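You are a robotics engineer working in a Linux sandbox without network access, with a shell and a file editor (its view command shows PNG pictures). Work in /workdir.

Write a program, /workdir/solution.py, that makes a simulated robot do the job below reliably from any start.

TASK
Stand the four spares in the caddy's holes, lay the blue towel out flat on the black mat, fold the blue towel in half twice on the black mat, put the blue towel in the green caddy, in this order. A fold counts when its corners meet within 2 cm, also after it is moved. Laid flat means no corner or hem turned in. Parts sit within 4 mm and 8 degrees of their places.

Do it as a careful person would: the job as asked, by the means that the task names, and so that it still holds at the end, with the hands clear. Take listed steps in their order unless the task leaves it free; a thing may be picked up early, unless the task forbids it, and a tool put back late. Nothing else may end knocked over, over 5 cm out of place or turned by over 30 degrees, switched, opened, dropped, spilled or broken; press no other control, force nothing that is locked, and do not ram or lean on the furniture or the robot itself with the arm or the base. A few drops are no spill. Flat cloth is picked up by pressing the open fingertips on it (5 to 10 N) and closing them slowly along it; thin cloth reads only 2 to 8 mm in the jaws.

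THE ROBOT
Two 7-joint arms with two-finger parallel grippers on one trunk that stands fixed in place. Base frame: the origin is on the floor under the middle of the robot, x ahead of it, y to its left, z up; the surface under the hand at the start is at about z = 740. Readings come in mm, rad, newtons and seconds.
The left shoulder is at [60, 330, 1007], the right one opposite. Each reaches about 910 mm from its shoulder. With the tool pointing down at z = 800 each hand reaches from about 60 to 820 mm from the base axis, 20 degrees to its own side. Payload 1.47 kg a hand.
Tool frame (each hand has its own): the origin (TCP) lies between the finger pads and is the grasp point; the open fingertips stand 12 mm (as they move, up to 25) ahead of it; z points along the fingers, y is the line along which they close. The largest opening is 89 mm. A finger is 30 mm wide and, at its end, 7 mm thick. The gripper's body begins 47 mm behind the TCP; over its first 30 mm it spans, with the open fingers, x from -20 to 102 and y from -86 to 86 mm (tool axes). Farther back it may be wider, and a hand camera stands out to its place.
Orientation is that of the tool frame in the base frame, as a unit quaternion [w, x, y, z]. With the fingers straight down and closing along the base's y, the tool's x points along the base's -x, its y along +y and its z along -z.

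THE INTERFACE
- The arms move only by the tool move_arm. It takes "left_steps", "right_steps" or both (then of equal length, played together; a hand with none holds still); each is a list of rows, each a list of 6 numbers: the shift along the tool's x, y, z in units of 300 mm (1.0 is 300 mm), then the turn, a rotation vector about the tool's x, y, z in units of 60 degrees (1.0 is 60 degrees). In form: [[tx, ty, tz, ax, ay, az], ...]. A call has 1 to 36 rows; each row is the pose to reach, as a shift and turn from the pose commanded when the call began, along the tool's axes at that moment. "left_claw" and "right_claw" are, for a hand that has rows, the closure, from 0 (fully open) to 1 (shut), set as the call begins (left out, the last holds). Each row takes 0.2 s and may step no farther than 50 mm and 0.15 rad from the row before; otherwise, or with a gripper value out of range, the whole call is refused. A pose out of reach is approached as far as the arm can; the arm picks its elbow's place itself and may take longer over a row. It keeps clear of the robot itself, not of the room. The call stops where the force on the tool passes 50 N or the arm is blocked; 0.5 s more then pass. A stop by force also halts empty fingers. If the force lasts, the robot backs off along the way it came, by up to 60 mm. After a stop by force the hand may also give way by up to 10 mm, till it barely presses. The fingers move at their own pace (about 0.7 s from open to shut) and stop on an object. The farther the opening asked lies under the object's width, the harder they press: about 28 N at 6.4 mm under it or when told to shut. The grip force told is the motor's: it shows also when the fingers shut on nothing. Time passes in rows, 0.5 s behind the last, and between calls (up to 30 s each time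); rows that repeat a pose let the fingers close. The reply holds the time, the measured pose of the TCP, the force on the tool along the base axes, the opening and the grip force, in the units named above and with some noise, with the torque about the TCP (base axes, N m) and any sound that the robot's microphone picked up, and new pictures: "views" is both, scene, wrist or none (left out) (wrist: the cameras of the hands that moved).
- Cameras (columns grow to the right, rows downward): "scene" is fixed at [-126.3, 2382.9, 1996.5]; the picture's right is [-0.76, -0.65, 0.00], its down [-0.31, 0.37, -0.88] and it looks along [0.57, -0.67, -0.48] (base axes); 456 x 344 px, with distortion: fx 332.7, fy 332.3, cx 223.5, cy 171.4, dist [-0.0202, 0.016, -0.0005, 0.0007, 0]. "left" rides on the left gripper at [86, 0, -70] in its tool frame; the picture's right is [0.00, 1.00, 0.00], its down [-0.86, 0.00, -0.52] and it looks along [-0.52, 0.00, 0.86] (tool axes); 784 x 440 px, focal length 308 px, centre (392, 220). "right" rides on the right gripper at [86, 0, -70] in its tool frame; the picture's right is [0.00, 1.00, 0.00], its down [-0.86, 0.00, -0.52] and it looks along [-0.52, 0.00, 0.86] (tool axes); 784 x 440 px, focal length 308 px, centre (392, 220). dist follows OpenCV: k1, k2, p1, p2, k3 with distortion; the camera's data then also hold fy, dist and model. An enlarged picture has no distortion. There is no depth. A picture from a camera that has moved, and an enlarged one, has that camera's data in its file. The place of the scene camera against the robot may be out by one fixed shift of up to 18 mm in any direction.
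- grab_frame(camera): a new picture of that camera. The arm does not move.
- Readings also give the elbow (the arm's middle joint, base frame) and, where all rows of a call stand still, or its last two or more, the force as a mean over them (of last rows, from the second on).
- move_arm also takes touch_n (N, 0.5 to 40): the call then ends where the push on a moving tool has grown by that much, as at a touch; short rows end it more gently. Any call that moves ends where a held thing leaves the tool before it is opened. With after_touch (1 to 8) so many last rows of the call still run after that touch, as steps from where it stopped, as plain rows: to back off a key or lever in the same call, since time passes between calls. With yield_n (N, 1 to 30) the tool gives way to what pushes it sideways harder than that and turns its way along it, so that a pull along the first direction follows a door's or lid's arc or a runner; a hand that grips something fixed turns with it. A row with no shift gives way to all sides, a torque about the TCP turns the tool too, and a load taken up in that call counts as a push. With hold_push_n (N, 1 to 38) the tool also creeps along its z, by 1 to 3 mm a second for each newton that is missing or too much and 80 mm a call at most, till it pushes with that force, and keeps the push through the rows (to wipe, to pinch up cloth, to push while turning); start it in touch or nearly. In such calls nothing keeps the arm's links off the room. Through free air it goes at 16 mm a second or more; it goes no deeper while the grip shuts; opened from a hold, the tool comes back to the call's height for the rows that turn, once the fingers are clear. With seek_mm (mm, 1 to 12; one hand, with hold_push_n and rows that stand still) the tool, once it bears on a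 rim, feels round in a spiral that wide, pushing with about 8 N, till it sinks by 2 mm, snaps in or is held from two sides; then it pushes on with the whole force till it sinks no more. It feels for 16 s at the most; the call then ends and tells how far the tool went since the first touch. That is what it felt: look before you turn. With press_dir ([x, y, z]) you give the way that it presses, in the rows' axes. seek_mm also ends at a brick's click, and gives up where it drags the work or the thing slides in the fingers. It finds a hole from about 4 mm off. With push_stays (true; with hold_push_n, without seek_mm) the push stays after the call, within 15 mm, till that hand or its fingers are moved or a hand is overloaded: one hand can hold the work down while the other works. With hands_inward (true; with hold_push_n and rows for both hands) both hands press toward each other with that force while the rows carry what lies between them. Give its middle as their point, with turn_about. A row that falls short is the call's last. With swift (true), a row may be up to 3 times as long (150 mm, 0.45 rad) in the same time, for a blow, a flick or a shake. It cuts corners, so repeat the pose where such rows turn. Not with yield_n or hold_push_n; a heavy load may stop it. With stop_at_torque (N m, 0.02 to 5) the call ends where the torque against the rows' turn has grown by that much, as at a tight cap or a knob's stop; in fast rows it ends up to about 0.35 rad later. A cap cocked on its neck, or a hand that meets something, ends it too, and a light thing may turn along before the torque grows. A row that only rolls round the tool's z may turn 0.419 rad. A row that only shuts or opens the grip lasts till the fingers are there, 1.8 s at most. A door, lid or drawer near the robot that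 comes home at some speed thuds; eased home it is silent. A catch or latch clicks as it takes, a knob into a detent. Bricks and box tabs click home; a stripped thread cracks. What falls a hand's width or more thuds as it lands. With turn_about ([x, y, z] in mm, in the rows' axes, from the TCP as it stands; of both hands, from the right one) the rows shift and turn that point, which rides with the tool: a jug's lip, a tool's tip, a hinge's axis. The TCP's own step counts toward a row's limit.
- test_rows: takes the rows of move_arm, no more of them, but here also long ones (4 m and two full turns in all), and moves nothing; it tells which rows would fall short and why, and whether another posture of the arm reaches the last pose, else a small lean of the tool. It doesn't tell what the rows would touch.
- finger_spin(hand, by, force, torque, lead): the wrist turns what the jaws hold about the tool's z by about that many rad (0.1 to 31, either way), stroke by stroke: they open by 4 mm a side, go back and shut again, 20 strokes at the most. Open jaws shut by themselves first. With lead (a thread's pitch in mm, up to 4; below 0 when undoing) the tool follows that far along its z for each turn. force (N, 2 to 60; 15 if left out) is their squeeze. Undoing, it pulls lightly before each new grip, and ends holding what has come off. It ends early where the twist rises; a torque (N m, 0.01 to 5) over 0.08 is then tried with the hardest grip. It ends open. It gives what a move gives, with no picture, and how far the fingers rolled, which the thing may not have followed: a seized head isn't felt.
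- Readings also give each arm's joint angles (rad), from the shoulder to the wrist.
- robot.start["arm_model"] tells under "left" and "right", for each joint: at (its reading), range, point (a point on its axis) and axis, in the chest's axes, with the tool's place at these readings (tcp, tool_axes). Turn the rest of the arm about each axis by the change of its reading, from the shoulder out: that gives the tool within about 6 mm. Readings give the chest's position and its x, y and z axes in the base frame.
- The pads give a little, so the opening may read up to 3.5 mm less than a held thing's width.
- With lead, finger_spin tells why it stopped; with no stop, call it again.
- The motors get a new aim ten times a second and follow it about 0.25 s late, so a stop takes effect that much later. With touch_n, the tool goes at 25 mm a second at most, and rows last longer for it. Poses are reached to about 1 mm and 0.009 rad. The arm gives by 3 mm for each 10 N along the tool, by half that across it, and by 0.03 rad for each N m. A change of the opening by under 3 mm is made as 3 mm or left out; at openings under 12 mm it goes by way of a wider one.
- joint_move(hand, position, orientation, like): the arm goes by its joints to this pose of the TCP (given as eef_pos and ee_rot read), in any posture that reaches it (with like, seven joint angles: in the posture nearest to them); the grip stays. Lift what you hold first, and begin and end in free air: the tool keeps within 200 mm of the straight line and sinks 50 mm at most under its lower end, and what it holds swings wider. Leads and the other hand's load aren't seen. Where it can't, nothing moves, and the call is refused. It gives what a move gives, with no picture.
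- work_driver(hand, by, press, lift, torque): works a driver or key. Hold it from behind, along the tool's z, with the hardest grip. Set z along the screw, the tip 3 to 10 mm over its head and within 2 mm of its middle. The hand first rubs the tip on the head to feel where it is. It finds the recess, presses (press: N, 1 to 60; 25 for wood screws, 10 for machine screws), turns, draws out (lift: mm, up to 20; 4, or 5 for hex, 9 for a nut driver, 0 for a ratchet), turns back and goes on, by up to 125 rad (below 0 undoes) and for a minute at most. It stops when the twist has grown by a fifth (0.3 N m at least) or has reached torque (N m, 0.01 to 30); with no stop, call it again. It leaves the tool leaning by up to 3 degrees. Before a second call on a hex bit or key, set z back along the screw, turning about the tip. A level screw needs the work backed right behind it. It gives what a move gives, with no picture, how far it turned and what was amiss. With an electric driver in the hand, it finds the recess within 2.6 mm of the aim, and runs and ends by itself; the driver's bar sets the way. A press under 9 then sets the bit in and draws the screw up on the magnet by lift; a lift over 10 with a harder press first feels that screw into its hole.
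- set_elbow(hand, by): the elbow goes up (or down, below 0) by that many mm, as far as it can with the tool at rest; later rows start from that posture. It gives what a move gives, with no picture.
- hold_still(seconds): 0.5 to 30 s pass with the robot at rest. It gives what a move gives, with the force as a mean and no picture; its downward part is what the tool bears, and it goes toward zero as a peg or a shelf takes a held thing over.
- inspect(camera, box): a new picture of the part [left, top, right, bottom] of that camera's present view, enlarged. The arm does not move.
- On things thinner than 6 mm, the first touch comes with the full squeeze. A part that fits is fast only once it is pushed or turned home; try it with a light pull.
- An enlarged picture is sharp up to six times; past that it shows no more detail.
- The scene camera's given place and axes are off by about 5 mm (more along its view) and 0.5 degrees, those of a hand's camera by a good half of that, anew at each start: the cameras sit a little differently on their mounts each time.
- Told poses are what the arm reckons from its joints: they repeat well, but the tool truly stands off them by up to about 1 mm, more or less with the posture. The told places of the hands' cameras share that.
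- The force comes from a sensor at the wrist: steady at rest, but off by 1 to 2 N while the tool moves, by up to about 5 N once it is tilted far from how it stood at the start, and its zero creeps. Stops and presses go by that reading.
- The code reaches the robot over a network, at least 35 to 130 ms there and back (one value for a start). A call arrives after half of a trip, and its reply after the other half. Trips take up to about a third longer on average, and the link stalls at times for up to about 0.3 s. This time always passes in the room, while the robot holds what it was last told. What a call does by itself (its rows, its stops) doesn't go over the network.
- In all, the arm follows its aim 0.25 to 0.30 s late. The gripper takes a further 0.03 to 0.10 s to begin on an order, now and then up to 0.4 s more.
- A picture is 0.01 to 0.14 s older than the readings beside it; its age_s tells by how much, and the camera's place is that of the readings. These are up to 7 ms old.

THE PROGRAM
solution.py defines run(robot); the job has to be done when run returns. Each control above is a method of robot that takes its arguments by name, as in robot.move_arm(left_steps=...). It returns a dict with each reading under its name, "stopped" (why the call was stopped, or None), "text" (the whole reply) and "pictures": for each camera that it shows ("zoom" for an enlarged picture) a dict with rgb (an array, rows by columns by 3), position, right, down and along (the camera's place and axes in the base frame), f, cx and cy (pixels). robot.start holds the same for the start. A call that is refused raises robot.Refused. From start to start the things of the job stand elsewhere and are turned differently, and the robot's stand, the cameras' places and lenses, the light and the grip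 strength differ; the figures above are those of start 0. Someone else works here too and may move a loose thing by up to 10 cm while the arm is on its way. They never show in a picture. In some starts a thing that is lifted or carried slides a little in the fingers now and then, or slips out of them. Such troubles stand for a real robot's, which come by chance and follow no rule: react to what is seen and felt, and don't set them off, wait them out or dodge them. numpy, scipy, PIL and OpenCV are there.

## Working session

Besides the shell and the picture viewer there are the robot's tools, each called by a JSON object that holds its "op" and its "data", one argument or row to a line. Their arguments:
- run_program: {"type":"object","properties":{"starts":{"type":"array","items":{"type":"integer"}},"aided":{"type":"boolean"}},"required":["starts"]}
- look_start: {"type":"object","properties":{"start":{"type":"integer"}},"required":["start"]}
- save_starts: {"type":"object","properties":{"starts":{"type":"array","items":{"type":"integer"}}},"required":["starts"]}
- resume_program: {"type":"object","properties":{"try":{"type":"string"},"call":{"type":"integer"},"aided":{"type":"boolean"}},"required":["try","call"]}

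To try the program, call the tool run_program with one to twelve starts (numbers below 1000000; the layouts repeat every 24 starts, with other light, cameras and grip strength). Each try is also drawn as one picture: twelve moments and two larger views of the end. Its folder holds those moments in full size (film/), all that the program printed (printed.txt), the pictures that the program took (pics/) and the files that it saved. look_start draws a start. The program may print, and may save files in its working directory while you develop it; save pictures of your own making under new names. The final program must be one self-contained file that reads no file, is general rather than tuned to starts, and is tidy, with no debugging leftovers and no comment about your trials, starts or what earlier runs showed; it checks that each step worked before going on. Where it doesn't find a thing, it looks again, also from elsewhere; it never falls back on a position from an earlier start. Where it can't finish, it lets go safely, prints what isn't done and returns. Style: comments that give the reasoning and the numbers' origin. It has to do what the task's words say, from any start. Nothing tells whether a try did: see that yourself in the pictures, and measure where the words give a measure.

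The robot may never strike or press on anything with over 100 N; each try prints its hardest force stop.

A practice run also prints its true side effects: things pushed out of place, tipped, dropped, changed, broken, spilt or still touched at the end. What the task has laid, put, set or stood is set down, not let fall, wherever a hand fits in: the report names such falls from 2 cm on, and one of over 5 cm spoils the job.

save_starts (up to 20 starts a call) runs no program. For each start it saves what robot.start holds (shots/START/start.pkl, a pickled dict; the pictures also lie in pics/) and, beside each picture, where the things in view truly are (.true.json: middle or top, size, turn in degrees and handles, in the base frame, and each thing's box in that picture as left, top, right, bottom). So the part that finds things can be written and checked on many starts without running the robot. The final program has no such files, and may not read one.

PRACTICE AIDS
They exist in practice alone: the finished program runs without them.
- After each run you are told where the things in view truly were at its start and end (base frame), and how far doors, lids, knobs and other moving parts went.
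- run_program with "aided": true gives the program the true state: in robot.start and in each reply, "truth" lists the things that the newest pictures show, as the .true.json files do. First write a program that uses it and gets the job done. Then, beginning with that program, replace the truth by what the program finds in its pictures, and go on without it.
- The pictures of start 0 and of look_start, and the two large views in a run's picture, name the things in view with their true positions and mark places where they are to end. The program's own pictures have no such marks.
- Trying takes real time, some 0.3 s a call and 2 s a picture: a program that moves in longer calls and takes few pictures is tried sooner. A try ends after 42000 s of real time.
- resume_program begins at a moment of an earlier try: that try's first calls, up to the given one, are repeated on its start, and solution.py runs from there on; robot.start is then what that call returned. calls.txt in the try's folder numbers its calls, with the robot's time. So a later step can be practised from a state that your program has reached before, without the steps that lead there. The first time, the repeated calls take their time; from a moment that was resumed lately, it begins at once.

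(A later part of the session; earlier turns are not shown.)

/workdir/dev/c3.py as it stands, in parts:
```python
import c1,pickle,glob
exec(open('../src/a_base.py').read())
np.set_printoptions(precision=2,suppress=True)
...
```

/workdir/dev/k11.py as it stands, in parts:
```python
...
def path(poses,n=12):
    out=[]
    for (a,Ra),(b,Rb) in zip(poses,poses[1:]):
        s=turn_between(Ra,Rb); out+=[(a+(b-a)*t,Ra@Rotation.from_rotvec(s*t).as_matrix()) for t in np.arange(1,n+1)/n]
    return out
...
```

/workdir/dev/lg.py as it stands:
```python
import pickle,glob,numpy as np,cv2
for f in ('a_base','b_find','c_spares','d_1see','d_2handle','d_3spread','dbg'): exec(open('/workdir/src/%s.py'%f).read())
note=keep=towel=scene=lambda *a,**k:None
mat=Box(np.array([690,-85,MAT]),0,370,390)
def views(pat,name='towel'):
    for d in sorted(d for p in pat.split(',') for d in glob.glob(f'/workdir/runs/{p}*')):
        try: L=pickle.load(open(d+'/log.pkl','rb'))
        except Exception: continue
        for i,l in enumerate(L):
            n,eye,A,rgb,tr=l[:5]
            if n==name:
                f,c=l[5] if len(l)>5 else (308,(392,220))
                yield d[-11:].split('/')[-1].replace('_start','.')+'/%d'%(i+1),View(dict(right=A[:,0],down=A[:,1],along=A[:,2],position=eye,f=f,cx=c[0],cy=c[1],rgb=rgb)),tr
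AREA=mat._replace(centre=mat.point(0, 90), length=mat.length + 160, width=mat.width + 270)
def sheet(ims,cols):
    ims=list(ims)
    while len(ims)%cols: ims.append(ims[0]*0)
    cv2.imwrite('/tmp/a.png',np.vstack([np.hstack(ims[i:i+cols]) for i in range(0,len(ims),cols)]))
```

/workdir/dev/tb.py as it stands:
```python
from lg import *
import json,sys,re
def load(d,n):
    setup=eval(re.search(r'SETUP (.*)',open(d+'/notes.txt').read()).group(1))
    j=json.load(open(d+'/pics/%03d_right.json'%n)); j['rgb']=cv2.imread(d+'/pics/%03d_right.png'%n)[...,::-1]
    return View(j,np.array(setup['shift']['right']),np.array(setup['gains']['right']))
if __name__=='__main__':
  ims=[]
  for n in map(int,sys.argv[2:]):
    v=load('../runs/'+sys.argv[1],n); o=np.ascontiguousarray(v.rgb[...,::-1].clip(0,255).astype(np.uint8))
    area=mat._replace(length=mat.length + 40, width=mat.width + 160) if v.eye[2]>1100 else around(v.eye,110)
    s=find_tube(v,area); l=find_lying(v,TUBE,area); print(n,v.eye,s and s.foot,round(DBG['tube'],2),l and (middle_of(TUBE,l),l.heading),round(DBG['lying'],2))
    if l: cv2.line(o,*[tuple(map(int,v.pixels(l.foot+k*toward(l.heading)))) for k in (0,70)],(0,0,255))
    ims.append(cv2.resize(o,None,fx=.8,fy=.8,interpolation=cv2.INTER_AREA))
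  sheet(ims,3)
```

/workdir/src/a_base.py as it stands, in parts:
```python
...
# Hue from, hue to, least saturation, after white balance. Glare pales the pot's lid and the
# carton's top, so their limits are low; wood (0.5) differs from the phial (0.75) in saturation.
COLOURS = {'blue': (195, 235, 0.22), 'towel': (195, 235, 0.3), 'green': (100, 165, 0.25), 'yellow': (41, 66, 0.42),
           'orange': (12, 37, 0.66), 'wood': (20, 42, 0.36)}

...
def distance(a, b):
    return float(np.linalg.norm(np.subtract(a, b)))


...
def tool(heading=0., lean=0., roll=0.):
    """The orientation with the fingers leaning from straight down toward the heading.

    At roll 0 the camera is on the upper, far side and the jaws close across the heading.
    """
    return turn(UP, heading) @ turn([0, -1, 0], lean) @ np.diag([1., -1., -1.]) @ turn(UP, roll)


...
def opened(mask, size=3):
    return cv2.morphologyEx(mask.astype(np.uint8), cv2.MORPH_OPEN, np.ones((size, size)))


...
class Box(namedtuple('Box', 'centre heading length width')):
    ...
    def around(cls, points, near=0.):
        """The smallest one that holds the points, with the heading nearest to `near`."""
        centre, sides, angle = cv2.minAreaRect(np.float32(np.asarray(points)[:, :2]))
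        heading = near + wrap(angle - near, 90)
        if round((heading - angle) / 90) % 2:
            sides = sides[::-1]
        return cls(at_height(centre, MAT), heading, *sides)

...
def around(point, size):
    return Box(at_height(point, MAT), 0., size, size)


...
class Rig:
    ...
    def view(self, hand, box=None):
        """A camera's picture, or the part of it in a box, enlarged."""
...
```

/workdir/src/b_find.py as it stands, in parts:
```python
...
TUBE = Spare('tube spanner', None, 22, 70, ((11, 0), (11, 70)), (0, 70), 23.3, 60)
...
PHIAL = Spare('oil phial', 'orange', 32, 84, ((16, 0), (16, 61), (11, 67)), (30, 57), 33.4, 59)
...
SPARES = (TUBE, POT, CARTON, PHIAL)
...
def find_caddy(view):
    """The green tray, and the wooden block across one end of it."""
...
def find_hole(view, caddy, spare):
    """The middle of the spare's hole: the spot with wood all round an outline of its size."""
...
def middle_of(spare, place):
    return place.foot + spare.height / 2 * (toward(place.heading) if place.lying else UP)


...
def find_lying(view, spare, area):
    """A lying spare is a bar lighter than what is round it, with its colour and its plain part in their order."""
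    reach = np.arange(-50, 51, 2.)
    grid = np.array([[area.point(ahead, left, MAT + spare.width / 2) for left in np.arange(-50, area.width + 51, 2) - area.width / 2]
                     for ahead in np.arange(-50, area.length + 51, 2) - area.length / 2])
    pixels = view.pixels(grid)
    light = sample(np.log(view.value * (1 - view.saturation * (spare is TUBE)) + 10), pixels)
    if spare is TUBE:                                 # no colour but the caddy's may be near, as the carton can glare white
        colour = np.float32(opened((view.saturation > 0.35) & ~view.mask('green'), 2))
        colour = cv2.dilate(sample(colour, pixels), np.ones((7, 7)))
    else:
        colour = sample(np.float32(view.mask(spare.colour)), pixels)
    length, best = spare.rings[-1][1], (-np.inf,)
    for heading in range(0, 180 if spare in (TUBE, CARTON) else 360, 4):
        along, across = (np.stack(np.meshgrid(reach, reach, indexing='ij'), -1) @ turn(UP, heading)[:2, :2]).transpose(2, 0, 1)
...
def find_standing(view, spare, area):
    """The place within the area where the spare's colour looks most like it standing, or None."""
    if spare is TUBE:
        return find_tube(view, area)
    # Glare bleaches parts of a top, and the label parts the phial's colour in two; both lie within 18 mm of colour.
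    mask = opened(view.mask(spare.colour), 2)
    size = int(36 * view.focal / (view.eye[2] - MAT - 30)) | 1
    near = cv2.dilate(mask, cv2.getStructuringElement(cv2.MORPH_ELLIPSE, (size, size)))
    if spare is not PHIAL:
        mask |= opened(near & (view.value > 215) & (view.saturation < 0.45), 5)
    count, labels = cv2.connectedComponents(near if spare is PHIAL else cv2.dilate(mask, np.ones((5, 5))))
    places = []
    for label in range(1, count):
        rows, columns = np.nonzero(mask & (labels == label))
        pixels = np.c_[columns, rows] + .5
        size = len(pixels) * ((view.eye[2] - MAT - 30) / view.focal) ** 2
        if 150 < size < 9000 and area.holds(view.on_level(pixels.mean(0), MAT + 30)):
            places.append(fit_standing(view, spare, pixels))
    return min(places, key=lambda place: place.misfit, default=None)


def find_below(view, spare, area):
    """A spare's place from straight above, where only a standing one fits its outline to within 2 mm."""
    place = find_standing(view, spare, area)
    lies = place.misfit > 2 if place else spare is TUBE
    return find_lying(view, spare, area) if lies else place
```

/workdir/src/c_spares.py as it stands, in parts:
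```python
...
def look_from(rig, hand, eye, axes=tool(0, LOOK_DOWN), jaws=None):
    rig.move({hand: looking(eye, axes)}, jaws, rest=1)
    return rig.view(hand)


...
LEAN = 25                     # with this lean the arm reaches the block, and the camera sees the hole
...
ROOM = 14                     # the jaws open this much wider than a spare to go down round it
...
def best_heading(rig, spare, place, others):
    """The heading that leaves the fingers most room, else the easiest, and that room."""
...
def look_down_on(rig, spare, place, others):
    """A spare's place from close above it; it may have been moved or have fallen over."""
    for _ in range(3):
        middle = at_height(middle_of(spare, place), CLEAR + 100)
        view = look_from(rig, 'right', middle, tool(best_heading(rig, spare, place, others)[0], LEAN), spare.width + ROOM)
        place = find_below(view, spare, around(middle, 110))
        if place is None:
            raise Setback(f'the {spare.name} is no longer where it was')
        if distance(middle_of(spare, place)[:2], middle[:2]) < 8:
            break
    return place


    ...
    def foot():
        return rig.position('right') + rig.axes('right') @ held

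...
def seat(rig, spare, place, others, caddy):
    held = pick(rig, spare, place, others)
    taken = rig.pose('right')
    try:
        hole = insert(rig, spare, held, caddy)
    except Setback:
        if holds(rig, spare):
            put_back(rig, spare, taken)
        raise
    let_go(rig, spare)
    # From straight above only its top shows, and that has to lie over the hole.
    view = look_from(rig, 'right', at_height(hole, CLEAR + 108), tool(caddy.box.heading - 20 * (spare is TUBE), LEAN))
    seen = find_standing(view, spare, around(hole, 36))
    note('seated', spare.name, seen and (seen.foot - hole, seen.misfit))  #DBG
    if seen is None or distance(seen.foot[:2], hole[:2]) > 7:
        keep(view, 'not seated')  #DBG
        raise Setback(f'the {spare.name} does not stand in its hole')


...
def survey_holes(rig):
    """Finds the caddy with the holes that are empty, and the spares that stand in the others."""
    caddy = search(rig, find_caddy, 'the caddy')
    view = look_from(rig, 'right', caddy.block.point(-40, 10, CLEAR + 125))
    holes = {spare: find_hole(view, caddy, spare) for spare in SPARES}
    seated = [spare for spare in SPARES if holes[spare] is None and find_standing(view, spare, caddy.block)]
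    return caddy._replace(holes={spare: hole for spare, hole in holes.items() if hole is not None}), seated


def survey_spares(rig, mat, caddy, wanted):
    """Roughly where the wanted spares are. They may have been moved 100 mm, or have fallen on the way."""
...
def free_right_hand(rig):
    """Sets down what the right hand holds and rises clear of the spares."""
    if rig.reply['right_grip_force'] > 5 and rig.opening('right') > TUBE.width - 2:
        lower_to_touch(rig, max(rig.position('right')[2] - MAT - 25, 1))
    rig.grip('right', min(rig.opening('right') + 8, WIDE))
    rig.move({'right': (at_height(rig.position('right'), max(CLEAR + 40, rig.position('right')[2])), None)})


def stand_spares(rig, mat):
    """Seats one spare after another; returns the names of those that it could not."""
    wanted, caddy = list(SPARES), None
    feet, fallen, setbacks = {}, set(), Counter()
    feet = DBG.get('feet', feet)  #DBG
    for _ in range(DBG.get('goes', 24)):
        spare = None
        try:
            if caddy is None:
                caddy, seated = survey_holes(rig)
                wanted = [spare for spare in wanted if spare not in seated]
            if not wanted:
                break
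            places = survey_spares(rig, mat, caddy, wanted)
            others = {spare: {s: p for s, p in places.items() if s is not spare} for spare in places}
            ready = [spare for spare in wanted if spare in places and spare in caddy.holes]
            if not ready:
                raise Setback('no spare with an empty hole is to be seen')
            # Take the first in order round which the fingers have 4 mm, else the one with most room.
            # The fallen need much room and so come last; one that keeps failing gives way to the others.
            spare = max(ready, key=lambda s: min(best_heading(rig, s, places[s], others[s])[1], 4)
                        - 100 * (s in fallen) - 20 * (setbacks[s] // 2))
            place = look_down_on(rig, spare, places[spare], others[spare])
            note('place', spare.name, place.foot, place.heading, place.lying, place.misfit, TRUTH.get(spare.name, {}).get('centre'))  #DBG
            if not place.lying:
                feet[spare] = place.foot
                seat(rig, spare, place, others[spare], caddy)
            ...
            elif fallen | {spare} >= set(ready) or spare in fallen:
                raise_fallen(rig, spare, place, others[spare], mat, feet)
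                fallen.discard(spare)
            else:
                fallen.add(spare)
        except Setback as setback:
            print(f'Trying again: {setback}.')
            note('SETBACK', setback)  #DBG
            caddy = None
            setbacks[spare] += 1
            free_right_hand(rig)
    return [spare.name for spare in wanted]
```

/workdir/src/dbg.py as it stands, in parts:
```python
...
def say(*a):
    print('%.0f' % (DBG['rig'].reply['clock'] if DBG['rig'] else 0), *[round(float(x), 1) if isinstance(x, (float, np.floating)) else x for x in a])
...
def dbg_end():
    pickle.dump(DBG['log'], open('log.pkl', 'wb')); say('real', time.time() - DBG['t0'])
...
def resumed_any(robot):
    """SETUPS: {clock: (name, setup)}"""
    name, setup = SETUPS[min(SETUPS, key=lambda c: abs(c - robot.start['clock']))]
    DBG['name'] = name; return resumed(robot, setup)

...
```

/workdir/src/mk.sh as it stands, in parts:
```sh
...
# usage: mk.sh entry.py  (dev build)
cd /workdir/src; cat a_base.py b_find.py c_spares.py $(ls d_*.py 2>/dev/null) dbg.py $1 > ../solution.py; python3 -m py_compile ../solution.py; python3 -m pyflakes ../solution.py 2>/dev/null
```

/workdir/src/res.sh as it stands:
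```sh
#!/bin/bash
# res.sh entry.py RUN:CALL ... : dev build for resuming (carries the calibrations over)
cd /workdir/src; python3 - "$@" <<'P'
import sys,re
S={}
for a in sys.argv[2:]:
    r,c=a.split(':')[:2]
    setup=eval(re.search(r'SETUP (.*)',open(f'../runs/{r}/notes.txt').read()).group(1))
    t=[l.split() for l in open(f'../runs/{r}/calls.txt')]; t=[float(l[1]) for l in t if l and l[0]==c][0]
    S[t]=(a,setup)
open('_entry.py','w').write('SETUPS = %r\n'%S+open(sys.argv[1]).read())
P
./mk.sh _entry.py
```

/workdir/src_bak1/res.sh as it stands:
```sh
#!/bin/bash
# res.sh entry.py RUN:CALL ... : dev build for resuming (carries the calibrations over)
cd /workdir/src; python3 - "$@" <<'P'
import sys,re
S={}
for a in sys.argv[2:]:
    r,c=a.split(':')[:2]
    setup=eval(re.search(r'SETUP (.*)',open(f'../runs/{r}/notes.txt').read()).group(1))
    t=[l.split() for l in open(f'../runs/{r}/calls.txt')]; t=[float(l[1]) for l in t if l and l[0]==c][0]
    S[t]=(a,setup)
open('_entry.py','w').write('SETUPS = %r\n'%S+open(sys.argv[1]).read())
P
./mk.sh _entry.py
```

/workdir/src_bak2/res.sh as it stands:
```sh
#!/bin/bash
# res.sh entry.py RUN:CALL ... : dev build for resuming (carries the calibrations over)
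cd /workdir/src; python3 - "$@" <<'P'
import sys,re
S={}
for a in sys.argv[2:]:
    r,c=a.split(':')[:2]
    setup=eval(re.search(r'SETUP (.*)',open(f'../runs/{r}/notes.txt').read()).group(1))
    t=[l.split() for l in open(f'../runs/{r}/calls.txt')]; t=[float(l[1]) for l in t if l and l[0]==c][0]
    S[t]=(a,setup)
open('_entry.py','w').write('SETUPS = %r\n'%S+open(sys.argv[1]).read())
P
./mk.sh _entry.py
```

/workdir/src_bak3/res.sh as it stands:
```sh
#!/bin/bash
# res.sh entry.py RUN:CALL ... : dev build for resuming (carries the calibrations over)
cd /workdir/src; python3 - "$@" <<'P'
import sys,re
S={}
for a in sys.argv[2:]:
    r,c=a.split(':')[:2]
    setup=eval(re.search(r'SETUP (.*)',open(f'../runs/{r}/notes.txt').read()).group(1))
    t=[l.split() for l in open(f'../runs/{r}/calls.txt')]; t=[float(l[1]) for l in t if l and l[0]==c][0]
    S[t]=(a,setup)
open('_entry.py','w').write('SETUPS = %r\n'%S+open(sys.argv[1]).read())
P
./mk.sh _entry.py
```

View /tmp/a.png

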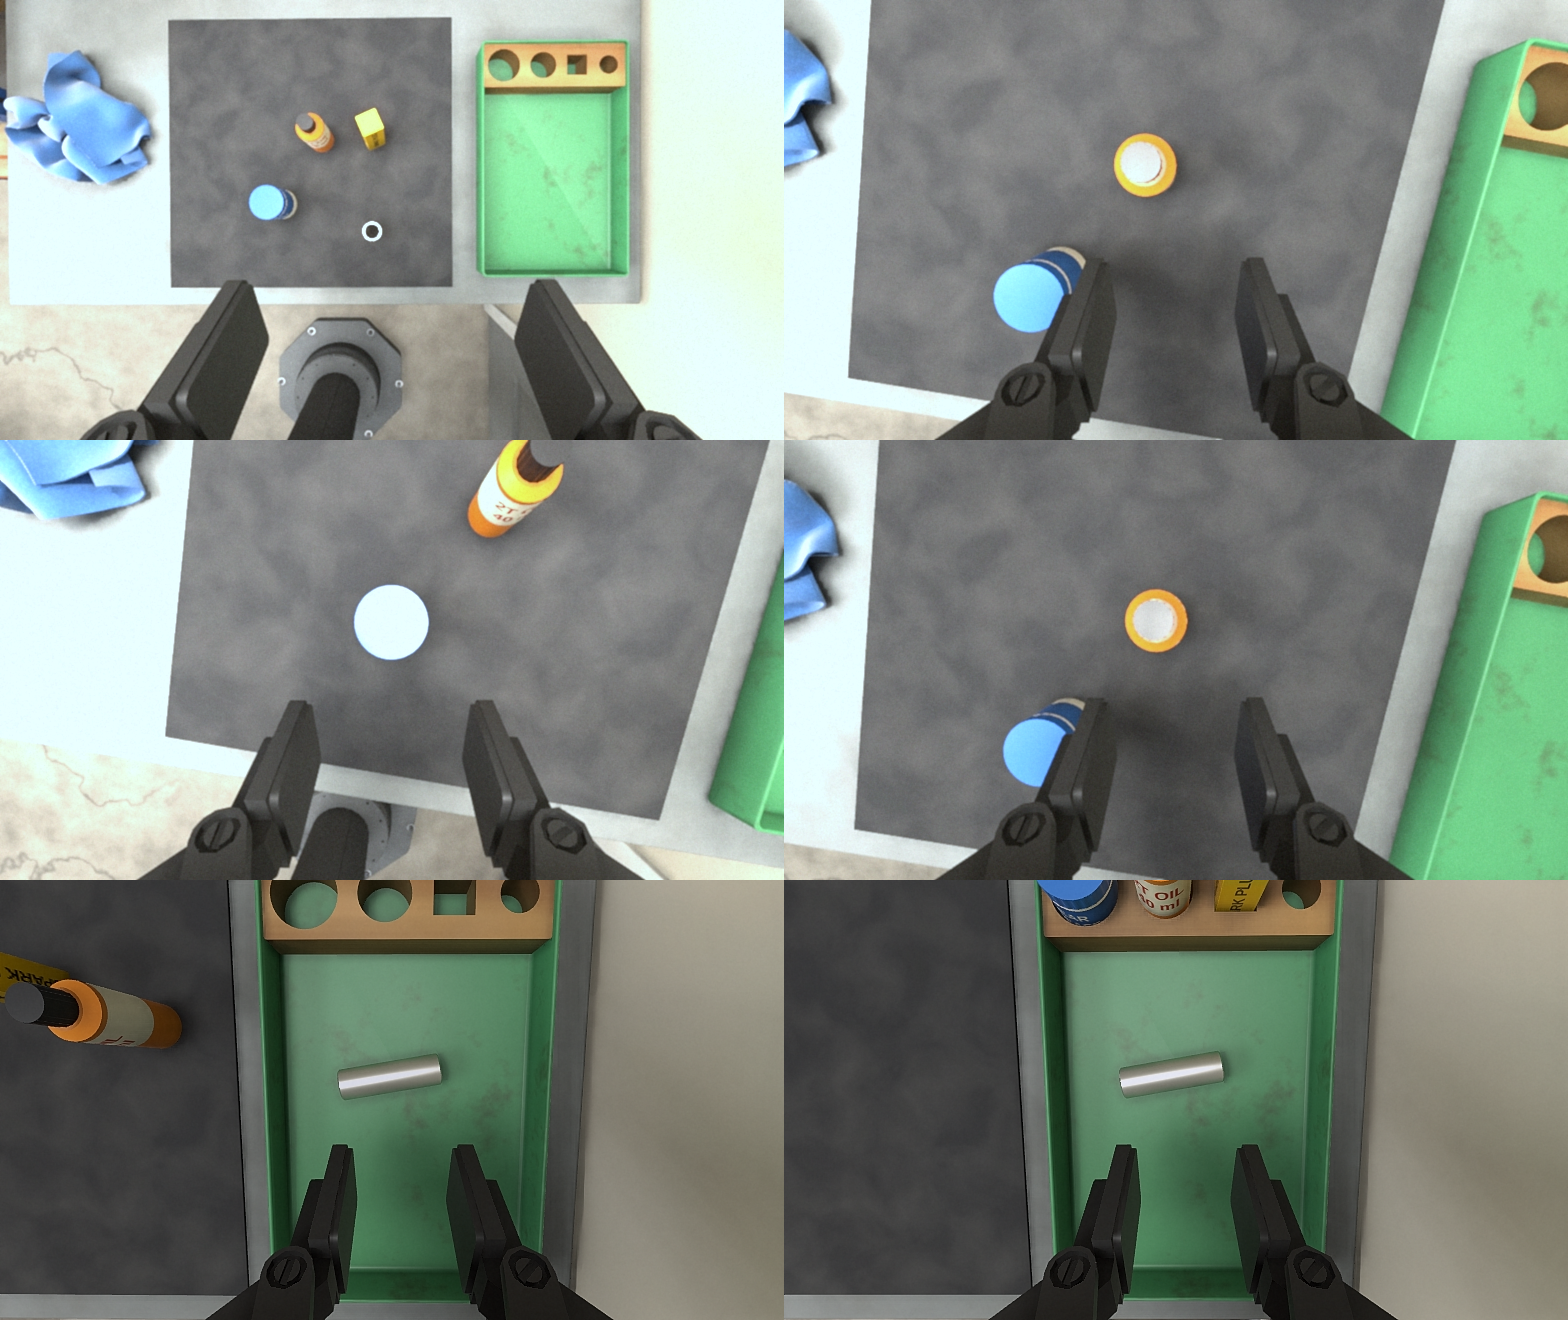

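```bash
cd /workdir/dev; cat tb2.py; python3 - <<'E'
from tb import *
v=load('../runs/108_start73',97)
for r in range(130,145,2): print(r,v.rgb[r,361].round(),round(v.hue[r,361]),round(v.saturation[r,361],2))
for r in range(184,200,2): print(r,v.rgb[r,361].round(),round(v.hue[r,361]),round(v.saturation[r,361],2))
print(find_standing(v,PHIAL,around(v.eye,110)))
v=load('../runs/108_start73',17)
for r in range(106,152,4): print(r,v.rgb[r,371].round(),round(v.hue[r,371]),round(v.saturation[r,371],2))
v=load('../runs/108_start75',39)
for r in range(170,225,4): print(r,v.rgb[r,390].round(),round(v.hue[r,390]),round(v.saturation[r,390],2))
print(find_lying(v,TUBE,around(v.eye,110)),DBG['lying'])
E
```

```text
from lg import *
area=mat._replace(centre=mat.point(20), length=mat.length + 20, width=mat.width + 160); comp=Box(np.array([640,-405,MAT]),0,200,160)
out=[]
for n,v,tr in list(views('098,100','survey'))[::9]:
    if '.62/' in n and int(n.split('/')[1])>12: continue
    l=find_lying(v,TUBE,area); a=DBG['lying']; find_lying(v,TUBE,comp); b=DBG['lying']
    out.append('%s %s %.2f %.2f %s'%(n,'S' if find_tube(v,area) else '-',a,b,l and (middle_of(TUBE,l)[:2],l.heading)))
print(' | '.join(out))
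130 [115. 115. 116.] 14 0.02
132 [133. 110.  94.] 26 0.3
134 [229. 178. 101.] 37 0.55
136 [234. 196.  75.] 45 0.67
138 [234. 194.  68.] 46 0.7
140 [231. 189.  81.] 43 0.63
142 [228. 198. 153.] 37 0.33
144 [226. 222. 217.] 38 0.06
184 [234. 254. 201.] 80 0.21
186 [234. 236. 149.] 61 0.37
188 [233. 209.  85.] 51 0.63
190 [234. 207.  74.] 50 0.68
192 [234. 208.  73.] 51 0.68
194 [234. 208.  89.] 48 0.61
196 [201. 160. 109.] 36 0.47
198 [105.  95.  88.] 25 0.19
None
106 [128. 123. 117.] 36 0.12
110 [234. 257. 168.] 75 0.33
114 [230. 253. 179.] 79 0.29
118 [234. 257. 185.] 79 0.28
122 [234. 257. 184.] 78 0.29
126 [233. 257. 181.] 79 0.29
130 [234. 257. 181.] 77 0.31
134 [207. 189.  67.] 54 0.65
138 [191. 154.  47.] 45 0.76
142 [180. 145.  40.] 45 0.77
146 [159. 131.  35.] 46 0.76
150 [123. 112.  87.] 42 0.3
170 [102. 140. 112.] 136 0.28
174 [ 99. 135. 109.] 136 0.27
178 [ 97. 127. 103.] 134 0.24
182 [ 86. 104.  79.] 107 0.23
186 [116. 116.  99.] 63 0.15
190 [136. 133. 121.] 49 0.11
194 [219. 220. 224.] 243 0.02
198 [216. 219. 228.] 230 0.05
202 [137. 135. 128.] 50 0.07
206 [107. 107.  97.] 66 0.1
210 [83. 98. 80.] 110 0.18
214 [ 83. 117.  93.] 136 0.28
218 [ 88. 123.  97.] 135 0.29
222 [ 91. 131. 101.] 135 0.31
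None 0.298266
```

```bash
cd /workdir; cp -r src src_bak4; cd src; python3 - <<'E'
import re
def sub(f,a,b):
    s=open(f).read(); assert s.count(a)==1,(f,a,s.count(a)); open(f,'w').write(s.replace(a,b))
sub('a_base.py',"""# carton's top, so their limits are low; wood (0.5) differs from the phial (0.75) in saturation.
""","""# carton's top, so their limits are low; wood (0.5) differs from the phial (0.75) in saturation.
# Amber is what the phial's orange turns to where it is overexposed.
""")
sub('a_base.py',"""'orange': (12, 37, 0.66), 'wood'""","""'orange': (12, 37, 0.66), 'amber': (30, 56, 0.58), 'wood'""")
sub('b_find.py',"""    mask = opened(view.mask(spare.colour), 2)
    size""","""    glare = view.value > 215
    mask = opened(view.mask(spare.colour) | (view.mask('amber') & glare & (spare is PHIAL)), 2)
    size""")
sub('b_find.py',"near & (view.value > 215) & (view","near & glare & (view")
sub('b_find.py',"""np.log(view.value * (1 - view.saturation * (spare is TUBE)) + 10), pixels)""","""np.log(view.value + 10) - 2.5 * view.saturation.clip(0, 0.3) * (spare is TUBE), pixels)""")
sub('c_spares.py',"""        view = look_from(rig, 'right', middle, tool(best_heading(rig, spare, place, others)[0], LEAN), spare.width + ROOM)
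        place = find_below(view, spare, around(middle, 110))
""","""        axes, area = tool(best_heading(rig, spare, place, others)[0], LEAN), around(middle, 110)
        place = find_below(look_from(rig, 'right', middle, axes, spare.width + ROOM), spare, area)
        if place is None or place.lying:              # glare is worst from straight above
            aslant = find_standing(look_from(rig, 'right', middle - [50, 0, 0], axes), spare, area)
            place = aslant if aslant and aslant.misfit < 1.2 else place
""")
E
cd ../dev; python3 - <<'E'
from tb import *
for n in (97,131,17,19,21,24,26):
    v=load('../runs/108_start73',n); print(n,[(s.name[:4],p and (p.foot[:2],round(p.misfit,1))) for s in SPARES[1:] for p in [find_standing(v,s,around(v.eye,110) if v.eye[2]<1000 else mat)]])
for n in (39,139,150):
    v=load('../runs/108_start75',n); l=find_lying(v,TUBE,around(v.eye,110)); print(l and (middle_of(TUBE,l),l.heading),DBG['lying'])
E
python3 tb2.py; ls ../runs/100_start62/pics | grep png | sed -n 30,60p | tr '\n' ' '
```

```text
97 [('grea', None), ('plug', (array([ 706.2, -104.2]), 2.0)), ('oil ', (array([ 707.5, -103.9]), 1.2))]
131 [('grea', None), ('plug', (array([ 706.1, -101.4]), 3.7)), ('oil ', (array([ 707.1, -103.1]), 0.3))]
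17 [('grea', (array([619.8, -48.6]), 1.0)), ('plug', (array([ 702.5, -178.3]), 3.7)), ('oil ', (array([ 706.1, -114.8]), 6.7))]
19 [('grea', (array([619.4, -49.1]), 0.8)), ('plug', (array([ 707.9, -177.1]), 2.6)), ('oil ', (array([ 708.6, -110.1]), 5.0))]
21 [('grea', (array([620.9, -48.7]), 1.0)), ('plug', (array([ 709.4, -175.1]), 2.7)), ('oil ', (array([ 703.2, -109.4]), 6.6))]
24 [('grea', (array([619.7, -49.6]), 1.4)), ('plug', (array([ 706.8, -169.7]), 3.9)), ('oil ', (array([ 707.1, -149.5]), 16.2))]
26 [('grea', (array([619.2, -49.3]), 0.7)), ('plug', (array([ 708.3, -175.8]), 2.2)), ('oil ', (array([ 707.7, -107.8]), 4.7))]
(array([ 679.3, -394. ,  754. ]), 100.0) 0.49116302
(array([ 680.4, -394.8,  754. ]), 104.0) 0.47949404
(array([ 679.1, -393.5,  754. ]), 100.0) 0.48197383
098.48/1 S 0.27 0.12 None | 098.50/2 S 0.28 0.13 None | 098.51/6 S 0.27 0.13 None | 098.53/1 S 0.27 0.10 None | 098.55/1 S 0.27 0.10 None | 098.57/2 - 0.27 0.11 None | 098.58/4 - 0.27 0.11 None | 100.60/4 - 0.27 0.12 None | 100.62/5 - 0.63 0.17 (array([ 637., -276.]), 96) | 100.63/3 - 0.26 0.13 None | 100.65/4 - 0.28 0.12 None | 100.67/4 - 0.28 0.13 None | 100.69/3 - 0.25 0.12 None | 100.71/4 - 0.25 0.11 None
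091_right.png 101_right.png 103_right.png 106_right.png 108_right.png 112_right.png 116_right.png 125_right.png 128_right.png 130_right.png 132_right.png 137_right.png 139_right.png 141_right.png 144_right.png 146_right.png 150_right.png 153_right.png 155_right.png 157_right.png 160_right.png 164_right.png 166_right.png 168_right.png 171_right.png 173_right.png 177_right.png 179_right.png 182_right.png 184_right.png 186_right.png 
```

```bash
cd /workdir/src; cat > x7.py <<'E'
def run(robot):
    rig, bench = resumed_any(robot)
    DBG['goes'] = 8
    try: say(stand_spares(rig, bench.mat))
    finally: dbg_end()
E
./res.sh x7.py 108_start75:112 108_start73:68 100_start62:103
```

```text
(no output)
```

{"op": "resume_program", "data": {
  "try": "108_start75",
  "call": 112,
  "aided": true
}}

```text
start 75: the program ran to its end; ended at 354 s after 113 calls; force stops 0; side effects: none; picture: runs/109_start75/film.png
truly, at the start (base frame, mm): grease pot middle [676.0, -16.0, 770.0], turned -111.0 degrees; oil phial middle [718.0, -226.0, 785.0], turned -101.0 degrees; plug carton middle [743.0, -152.0, 780.0], turned -83.0 degrees; tube spanner middle [608.0, -121.0, 778.0], turned -63.0 degrees; blue towel middle [727.0, 218.0, 759.0], its own corners [[699.0, 221.0, 741.0], [672.0, 152.0, 765.0], [665.0, 182.0, 772.0], [830.0, 277.0, 741.0]], 23% lying open; black mat top [690.0, -85.0, 743.0], turned -90.0 degrees; green caddy top [648.0, -405.0, 744.0], turned -90.0 degrees
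truly, at the end (base frame, mm): grease pot middle [795.0, -342.0, 771.0], turned -117.0 degrees; oil phial middle [795.0, -390.0, 786.0], turned -101.0 degrees; plug carton middle [795.0, -434.0, 781.0], turned -90.0 degrees; tube spanner middle [795.0, -475.0, 779.0], turned 55.0 degrees; blue towel middle [727.0, 218.0, 759.0], its own corners [[699.0, 221.0, 741.0], [672.0, 152.0, 765.0], [665.0, 182.0, 772.0], [830.0, 277.0, 741.0]], 23% lying open; black mat top [690.0, -85.0, 743.0], turned -90.0 degrees; green caddy top [648.0, -405.0, 744.0], turned -90.0 degrees; green caddy middle [675.0, -405.0, 757.0], turned -90.0 degrees
Trying again: a move was stopped (stopped in row 5 (right hand): the held thing left the tool; the commanded pose is now the measured one).
Trying again: a move was stopped (stopped in row 3 (right hand): the held thing left the tool; the commanded pose is now the measured one).
354 []
354 real 287.3
```

{"op": "resume_program", "data": {
  "try": "108_start73",
  "call": 68,
  "aided": true
}}

```text
start 73: the program ran to its end; ended at 165 s after 50 calls; force stops 0; side effects: none; picture: runs/110_start73/film.png
truly, at the start (base frame, mm): grease pot middle [620.0, -47.0, 770.0], turned -89.0 degrees; oil phial middle [707.0, -102.0, 785.0], turned -69.0 degrees; plug carton middle [709.0, -173.0, 780.0], turned -66.0 degrees; tube spanner middle [586.0, -175.0, 778.0], turned -71.0 degrees; blue towel middle [727.0, 218.0, 759.0], its own corners [[699.0, 221.0, 741.0], [672.0, 152.0, 765.0], [665.0, 182.0, 772.0], [830.0, 277.0, 741.0]], 23% lying open; black mat top [690.0, -85.0, 743.0], turned -90.0 degrees; green caddy top [648.0, -405.0, 744.0], turned -90.0 degrees
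truly, at the end (base frame, mm): grease pot middle [795.0, -340.0, 771.0], turned -101.0 degrees; oil phial middle [795.0, -391.0, 786.0], turned -79.0 degrees; plug carton middle [794.0, -434.0, 781.0], turned -90.0 degrees; tube spanner middle [795.0, -475.0, 779.0], turned -100.0 degrees; blue towel middle [727.0, 218.0, 759.0], its own corners [[699.0, 221.0, 741.0], [672.0, 152.0, 765.0], [665.0, 182.0, 772.0], [830.0, 277.0, 741.0]], 23% lying open; black mat top [690.0, -85.0, 743.0], turned -90.0 degrees; green caddy top [648.0, -405.0, 744.0], turned -90.0 degrees; green caddy middle [675.0, -405.0, 757.0], turned -90.0 degrees
Trying again: the oil phial does not stand in its hole.
165 []
165 real 140.8
```

{"op": "resume_program", "data": {
  "try": "100_start62",
  "call": 103,
  "aided": true
}}

```text
start 62: the program ran to its end; ended at 324 s after 128 calls; force stops 0; side effects: none; picture: runs/111_start62/film.png
truly, at the start (base frame, mm): grease pot middle [602.0, -81.0, 770.0], turned -89.0 degrees; oil phial middle [722.0, -229.0, 785.0], turned -69.0 degrees; plug carton middle [634.0, -165.0, 780.0], turned -53.0 degrees; tube spanner middle [594.0, -220.0, 778.0], turned -66.0 degrees; blue towel middle [727.0, 218.0, 759.0], its own corners [[699.0, 221.0, 741.0], [672.0, 152.0, 765.0], [665.0, 182.0, 772.0], [830.0, 277.0, 741.0]], 23% lying open; black mat top [690.0, -85.0, 743.0], turned -90.0 degrees; green caddy top [648.0, -405.0, 744.0], turned -90.0 degrees
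truly, at the end (base frame, mm): grease pot middle [795.0, -341.0, 771.0], turned -99.0 degrees; oil phial middle [795.0, -390.0, 786.0], turned -69.0 degrees; plug carton middle [795.0, -435.0, 781.0], turned -90.0 degrees; tube spanner middle [795.0, -473.0, 779.0], turned -173.0 degrees; blue towel middle [727.0, 218.0, 759.0], its own corners [[699.0, 221.0, 741.0], [672.0, 152.0, 765.0], [665.0, 182.0, 772.0], [830.0, 277.0, 741.0]], 23% lying open; black mat top [690.0, -85.0, 743.0], turned -90.0 degrees; green caddy top [648.0, -405.0, 744.0], turned -90.0 degrees; green caddy middle [675.0, -405.0, 757.0], turned -90.0 degrees
Trying again: no spare with an empty hole is to be seen.
Trying again: no spare with an empty hole is to be seen.
Trying again: the plug carton is no longer where it was.
Trying again: no spare with an empty hole is to be seen.
324 []
324 real 241.0
```

```bash
cd /workdir; cut -c1-150 runs/111_start62/notes.txt | grep -v -e swing -e probe | head -30; grep -v -e swing -e probe runs/110_start73/notes.txt | cut -c1-150;  grep -v -e swing -e probe runs/109_start75/notes.txt | cut -c1-150
```

```text
154 #0 SETUP {'mat': [[688.8, -83.9, 743.0], 0.3, 368.5, 388.5], 'shift': {'left': [0.17, -1.73, 3.55], 'right': [-0.91, 0.14, -3.02]}, 'gains': {'lef
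179 #18 place tube spanner [ 640.2 -308.2  754. ] 96.0 True 0.0 [638.0, -275.0, 754.0]
226 #46 place tube spanner [ 568.5 -155.6  743. ] 0.0 False 0.0 [569.0, -156.0, 778.0]
231 #49 between tube spanner (array([ 0.2, -0.1,  0. ]), 0.0)
245 #57 first touch tube spanner [  0.1   0.3 -28.1] 21.8
249 #61 seated tube spanner (array([  0. ,   0.9, -29. ]), 0.0)
260 #71 SETBACK no spare with an empty hole is to be seen
278 #87 SETBACK no spare with an empty hole is to be seen
299 #106 SETBACK the plug carton is no longer where it was
318 #122 SETBACK no spare with an empty hole is to be seen
90 #0 SETUP {'mat': [[691.0, -88.0, 743.0], 0.0, 370.0, 388.0], 'shift': {'left': [0.41, 1.65, -2.44], 'right': [0.15, 0.78, 7.18]}, 'gains': {'left':
102 #8 place grease pot [619.8 -48.2 743. ] 40.0 False 0.2 [620.0, -47.0, 770.0]
107 #11 between grease pot (array([-0.1,  0.3,  0. ]), 0.2215481535004446)
125 #21 first touch grease pot [ -1.    0.3 -28.2] 40.3
129 #25 seated grease pot (array([ -1.9,   0.2, -29. ]), 8.195074837863604)
134 #29 place oil phial [ 707.2 -103.7  743. ] 40.0 False 0.3 [707.0, -102.0, 785.0]
139 #32 between oil phial (array([-0.9,  0.7,  0. ]), 1.7448527832245528)
152 #40 first touch oil phial [  0.6   0.3 -25.7] 31.2
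156 #44 seated oil phial (array([  0.1,  -8.2, -29. ]), 9.081303708268704)
156 #44 SETBACK the oil phial does not stand in its hole
180 #0 SETUP {'mat': [[690.0, -87.0, 743.0], 0.0, 368.0, 390.0], 'shift': {'left': [-1.7, 1.05, -0.37], 'right': [-3.97, -2.9, 3.89]}, 'gains': {'left
205 #22 place tube spanner [ 686.2 -429.6  754. ] 100.0 True 0.0 [682.0, -394.0, 755.0]
233 #34 STOP stopped in row 5 (right hand): the held thing left the tool; the commanded pose is now the measured one [ 555.4 -161.5  818.4] [ 449.4  3
233 #34 SETBACK a move was stopped (stopped in row 5 (right hand): the held thing left the tool; the commanded pose is now the measured one)
259 #55 place tube spanner [ 532.1 -161.   754. ] 20.0 True 0.0 [565.0, -149.0, 754.0]
306 #83 place tube spanner [ 571.  -156.1  743. ] 0.0 False 0.0 [571.0, -156.0, 778.0]
310 #86 between tube spanner (array([-0.3, -0.3,  0. ]), 0.0)
317 #88 STOP stopped in row 3 (right hand): the held thing left the tool; the commanded pose is now the measured one [ 564.4 -157.5  909.4] [ 449.6  3
317 #88 SETBACK a move was stopped (stopped in row 3 (right hand): the held thing left the tool; the commanded pose is now the measured one)
329 #98 place tube spanner [ 571.2 -157.1  743. ] 0.0 False 0.0 [571.0, -157.0, 778.0]
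334 #101 between tube spanner (array([-0.6, -0. ,  0. ]), 0.0)
350 #109 first touch tube spanner [  0.2   0.2 -27.5] 21.2
354 #113 seated tube spanner (array([ -0.7,   0.1, -29. ]), 0.0)
```

```bash
cd /workdir/dev; python3 - <<'E'
from tb import *
import os
d='../runs/111_start62'
caddy=None
for f in sorted(glob.glob(d+'/pics/*_right.json')):
    n=int(os.path.basename(f)[:3]); j=json.load(open(f)); p=j['position']
    if abs(p[0]-600)<3 and p[2]>1170 and caddy is None: caddy=find_caddy(load(d,n))
    if abs(p[0]-755)<8 and abs(p[2]-1003)<4 and caddy:
        v=load(d,n); print(n,[(s.name[:4],find_hole(v,caddy,s),round(DBG['hole'],2),(lambda q:q and (q.foot[:2],round(q.misfit,1)))(find_standing(v,s,caddy.block))) for s in SPARES])
cv2.imwrite('/tmp/a.png',v.rgb[...,::-1])
E
```

```text
131 [('tube', array([ 795.6, -472.6,  772. ]), np.float32(0.75), None), ('grea', None, np.float32(0.1), (array([ 794.5, -339.6]), 2.1)), ('plug', array([ 805.6, -389.9,  772. ]), np.float32(0.25), (array([ 796.7, -435.9]), 3.8)), ('oil ', None, np.float32(0.03), (array([ 802.6, -418.7]), 16.9))]
212 [('tube', array([ 805.1, -490.8,  772. ]), np.float32(0.73), (array([ 795.8, -473.3]), 0.0)), ('grea', None, np.float32(0.08), (array([ 794.3, -339.6]), 1.1)), ('plug', array([ 805.9, -389.6,  772. ]), np.float32(0.27), (array([ 796.4, -436.5]), 1.9)), ('oil ', None, np.float32(0.11), (array([ 801.6, -432.6]), 21.4))]
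230 [('tube', array([ 804.6, -490.2,  772. ]), np.float32(0.67), (array([ 795.7, -473. ]), 0.0)), ('grea', None, np.float32(0.07), (array([ 794. , -339.5]), 1.1)), ('plug', array([ 805.5, -389.4,  772. ]), np.float32(0.25), (array([ 796.3, -436.2]), 1.4)), ('oil ', None, np.float32(0.08), (array([ 802.2, -427.6]), 19.5))]
250 [('tube', array([ 804.6, -490.3,  772. ]), np.float32(0.66), (array([ 795.7, -473. ]), 0.0)), ('grea', None, np.float32(0.07), (array([ 793.9, -339.5]), 1.0)), ('plug', array([ 805.6, -389.5,  772. ]), np.float32(0.25), (array([ 796.2, -436.1]), 1.9)), ('oil ', None, np.float32(0.08), (array([ 801.9, -426. ]), 18.9))]
267 [('tube', array([ 805. , -490.4,  772. ]), np.float32(0.75), (array([ 795.8, -473.4]), 0.0)), ('grea', None, np.float32(0.11), (array([ 794.4, -339.8]), 1.0)), ('plug', None, np.float32(0.2), (array([ 796.6, -436.5]), 1.7)), ('oil ', None, np.float32(0.09), (array([ 801.6, -432.1]), 21.3))][ WARN:0@2.753] global loadsave.cpp:1063 imwrite_ Unsupported depth image for selected encoder is fallbacked to CV_8U.
```

```bash
cd /workdir/src; cat > /tmp/sub.py <<'E'
def sub(f,a,b):
    f='/workdir/src/'+f
    s=open(f).read(); assert s.count(a)==1,(f,a,s.count(a)); open(f,'w').write(s.replace(a,b))
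E
cp /tmp/sub.py /workdir/dev/sub.py; python3 - <<'E'
exec(open('/workdir/dev/sub.py').read())
sub('c_spares.py','''    """Finds the caddy with the holes that are empty, and the spares that stand in the others."""''','''    """Finds the caddy with the holes that are empty, and the spares that seem to stand in its block."""''')
sub('c_spares.py','''    seated = [spare for spare in SPARES if holes[spare] is None and find_standing(view, spare, caddy.block)]
''','''    seated = [spare for spare in SPARES if find_standing(view, spare, caddy.block)]
''')
sub('c_spares.py','''                wanted = [spare for spare in wanted if spare not in seated]
            if not wanted:
                break
            places = survey_spares(rig, mat, caddy, wanted)
''','''            places = survey_spares(rig, mat, caddy, wanted)
            # One that has slipped from the jaws may have dropped into its hole.
            wanted = [spare for spare in wanted if spare not in seated or spare in places and spare in caddy.holes]
            if not wanted:
                break
''')
sub('c_spares.py','''            caddy = None
            setbacks[spare] += 1
            free_right_hand(rig)
''','''            caddy = None
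            setbacks[spare] += 1
            free_right_hand(rig)
        if not wanted:
            break
''')
sub('c_spares.py','''    if seen is None or distance(seen.foot[:2], hole[:2]) > 7:
''','''    if seen is None or distance(seen.foot[:2], hole[:2]) > 7 + seen.misfit:       # glare on the block blurs its outline
''')
E
cd ../dev; python3 s2.py 108 2
```

```text
72 pile(-1,-5,9)(10,-11,10)(5,-3,15)e(2,0,4) | IRON | pile(-2,-6,4)(8,-11,3)(5,-1,5) | scraped 20 8.5(-1,-6,4)(9,-11,4)(-1,1,6) | turned(2,-3,4)(9,1,6)(-17,-1,4) | on rim(4,-1,4)(10,5,6)(-10,-11,3) | laid(3,-1,5)(11,3,8)(-8,-9,5) #403 B(576,-354,746) | caddy(3,-1,5)(11,3,8)(-9,-10,4) | >(7,8) | caddy(4,-1,6)(18,8,9)(-3,-4,5)
74 pile(24,2,2)(30,-2,1)(18,1,5) | >(-22,-4) | pile(14,4,2)(15,1,3)(5,2,6) | >(-7,-9) | pile(14,4,2)(14,1,4)(6,1,6) | >(-8,-8) | pile(14,4,3)(14,1,4)(5,1,7) | scraped 20 2.7(16,4,3)(17,1,4)(8,2,7) | turned(7,14,3)(9,12,4)(2,6,7) | on rim(-2,14,3)(1,14,4)(-1,6,7) | laid(-2,13,3)(0,12,4)(-2,5,6) #405 B(570,-364,746) | caddy(-2,13,3)(0,12,4)(-2,5,6)e(-2,1,6)
77 pile(-3,-2,2)(9,-4,5)(2,-3,8) | scraped 20 9.5(-3,-2,2)(10,-4,5)(1,-3,8) | turned(-1,-3,2)(1,1,9)(-15,-6,8) | on rim(2,-2,2)(1,0,8)(-6,-16,7) | laid(0,-2,2)(-1,-4,11)(-9,-20,8) #399 B(580,-342,746) | caddy(-1,-2,2)(-1,-3,11)(-10,-20,8) | >(8,14) | caddy(0,-1,2)(3,4,8)(-4,-8,8)
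78 pile(-1,-1,3)(22,-12,1)(25,-13,4) | >(-23,7) | pile(-10,1,5)(7,-7,3)(10,-7,5) | scraped 20 4.4(-10,1,5)(7,-7,3)(14,-6,5) | turned(-8,-7,4)(7,2,4)(4,4,6) | on rim(-2,-10,4)(5,6,3)(1,6,6) | laid(-2,-5,4)(5,6,8)(0,3,9) #337 B(566,-354,748) | caddy(-3,-6,4)(5,6,8)(0,3,9)
82 pile(-2,3,1)(8,-4,-2)(2,0,13) | IRON | pile(-4,3,0)(9,-1,-2)(4,5,8) | >(-3,-8) | pile(-4,3,1)(10,-1,-1)(3,4,10) | >(-3,-7) | pile(-3,3,1)(10,-2,-1)(2,4,10) | scraped 20 10.0(-3,3,1)(10,-2,-2)(1,3,10) | turned(-5,0,1)(5,3,-1)(-9,-4,11) | on rim(-3,-3,1)(3,5,-1)(-4,-10,11) | laid(-3,-3,2)(3,2,1)(-7,-18,10) #543 B(574,-348,748) | caddy(-3,-3,2)(2,2,0)(-8,-17,9) | >(6,12) | caddy(-3,-3,0)(5,7,-1)(-3,-7,11)
83 pile(0,-19,21)(-41,5,4)(1,-31,11)e(-1,3,3) | IRON | pile(12,-16,16)(-36,5,4)(5,-28,8) | >(-4,33) | pile(8,4,16)(-41,23,2)(-2,4,8) | scraped 20 4.0(9,4,16)(-40,23,1)(-1,3,8) | turned(-2,2,19)(-43,-16,0)(-4,7,9) | on rim(1,-1,19)(-23,-33,3)(-3,5,9) | laid(0,-1,21)(-24,-35,3)(0,1,14) #563 B(582,-356,746) | caddy(0,-2,20)(-24,-35,3)(0,1,13)e(19,14,-8)
```

```bash
cd /workdir/dev; for r in 101 102 103 104 105 106 107; do python3 s2.py $r 2 2>/dev/null | cut -c1-420; done; cat ../src/x6.py; cat s2.py
```

```text
def scrape3(rig, edge, inward, see, bite, tilts, force, back=8):
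    os = np.linspace(bite + back, 0, len(tilts))
    def ax(t): return turn(np.cross(inward, UP), t) @ tool(heading_of(inward) - 90)
    def pin(axes, o): return axes @ [0, np.sign(axes[:, 1] @ inward) * o / 2, finger_length(o)]
    pose = at_height(edge + bite * inward, MAT + 3) - pin(ax(tilts[0]), os[0]), ax(tilts[0])
    rig.move({'right': [raised(pose, 70), raised(pose, 30)]}, os[0], rest=2)
    rig.move({'right': raised(pose, 0)}, step=5, touch_n=4)
    def press(opening, p): rig.play({'right': [p] * 2}, opening, hold_push_n=force)
    press(None, rig.pose('right')); see('down')
    for o, n, t in zip(os, os[1:], tilts[1:]):
        P = rig.position('right') + pin(rig.axes('right'), o)
        press(None, (P - pin(ax(t), n), ax(t))); press(n, rig.pose('right'))
        note('pin', n, rig.position('right') + pin(rig.axes('right'), rig.opening('right')) - edge, rig.reply['right_ft_force'])
        if 5 < n < 20: see('%d' % n)
    see('shut %.1f' % rig.opening('right'))

def run(robot):
    rig, bench = resumed_any(robot)
    try:
        shape = look_closely(rig, np.array([645., -80]), 4); pile = Box.around(shape.outline)
        side = pile.point(-pile.length / 2); inward = toward(pile.heading); side = side - shape.depth(side) * inward
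        observer(rig, side)
        rig.posture('right', (pile.point(-60, 0, MAT + 150), tool(-90)))
        def see(tag): zoom_at(rig, 'left', side + [10, 30, 10], 44, tag)
        c0 = corners()
        if FLATTEN:
            press_on(rig, side + 5 * inward, 20, pile.heading - 90); see('flat'); rig.rise('right', 50); see('after'); side = side - 2 * inward
        scrape3(rig, side, inward, see, *ARGS)
        rig.move({'right': (at_height(rig.position('right') - 55 * inward, MAT + 44), tool(pile.heading - 90))}, step=10); see('pulled')
        d = (corners() - c0)[np.argsort(c0[:, 2]), 0]; say('RESULT', rig.opening('right'), d - d[0], d[0])
    except Setback as e: say('SETBACK', e)
    finally: dbg_end()
import glob,re,sys,numpy as np
def f(v): return '('+','.join('%d'%round(x) for x in v)+')'
def runs(pat): return sorted((d for p in pat.split(',') for d in glob.glob('../runs/%s*'%p)),key=lambda d:(d.split('_')[0],int(d.split('start')[-1])))
if __name__=='__main__':
 for d in runs(sys.argv[1]):
    out=[];two=False
    for l in open(d+'/notes.txt'):
        m=re.search(r'#(\d+) ST (.*) N .* (\[\[.*\]\])',l)
        if 'SETBACK' in l and out and two==(sys.argv[2]=='2'): out.append('!!'+l.split('SETBACK')[1][:40].strip())
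        if not m: continue
        t,c=m.group(2),np.array(eval(m.group(3)))+.5
        if 'pile' in t: two=True
        if t=='flat': two=False; first=True; continue
        if two!=(sys.argv[2]=='2'): continue
        if t.startswith('pressed'): out.append('>'+f(np.array(t[9:-1].split(),float))); continue
        if t in('slid','stroked','ironing'): continue
        if t=='ironed': out.append('IRON'); continue
        if not two:
            if t.startswith('tips'):
                p=np.array(eval(t.split(' ',2)[2])); e=p[0]-c[2]
                out.append(('#%s B%s '%(m.group(1),f(c[3]-[700,0,743])) if first else '')+'F%s'%f(c[2]-c[3])+('e'+f(e) if np.linalg.norm(e)>4 else '')); first=False
            if t.startswith('hems'):
                p=eval(t[5:]); out.append('N%s B2%s h%s'%(f(c[0]-c[1]),f(c[1]-[480,0,740]),f(p)))
        else:
            s=''.join(f(c[k]-c[3]) for k in (2,0,1))
            if t.startswith('tips'):
                p=np.array(eval(t.split(' ',2)[2])); e=p[0]-c[1]; out.append(t.split()[1]+s+('e'+f(e) if np.linalg.norm(e)>4 else ''))
            else: out.append(t+s+(' #%s B%s'%(m.group(1),f(c[3])) if t=='laid' else ''))
    if out: print(d.split('start')[-1],' | '.join(out))
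```

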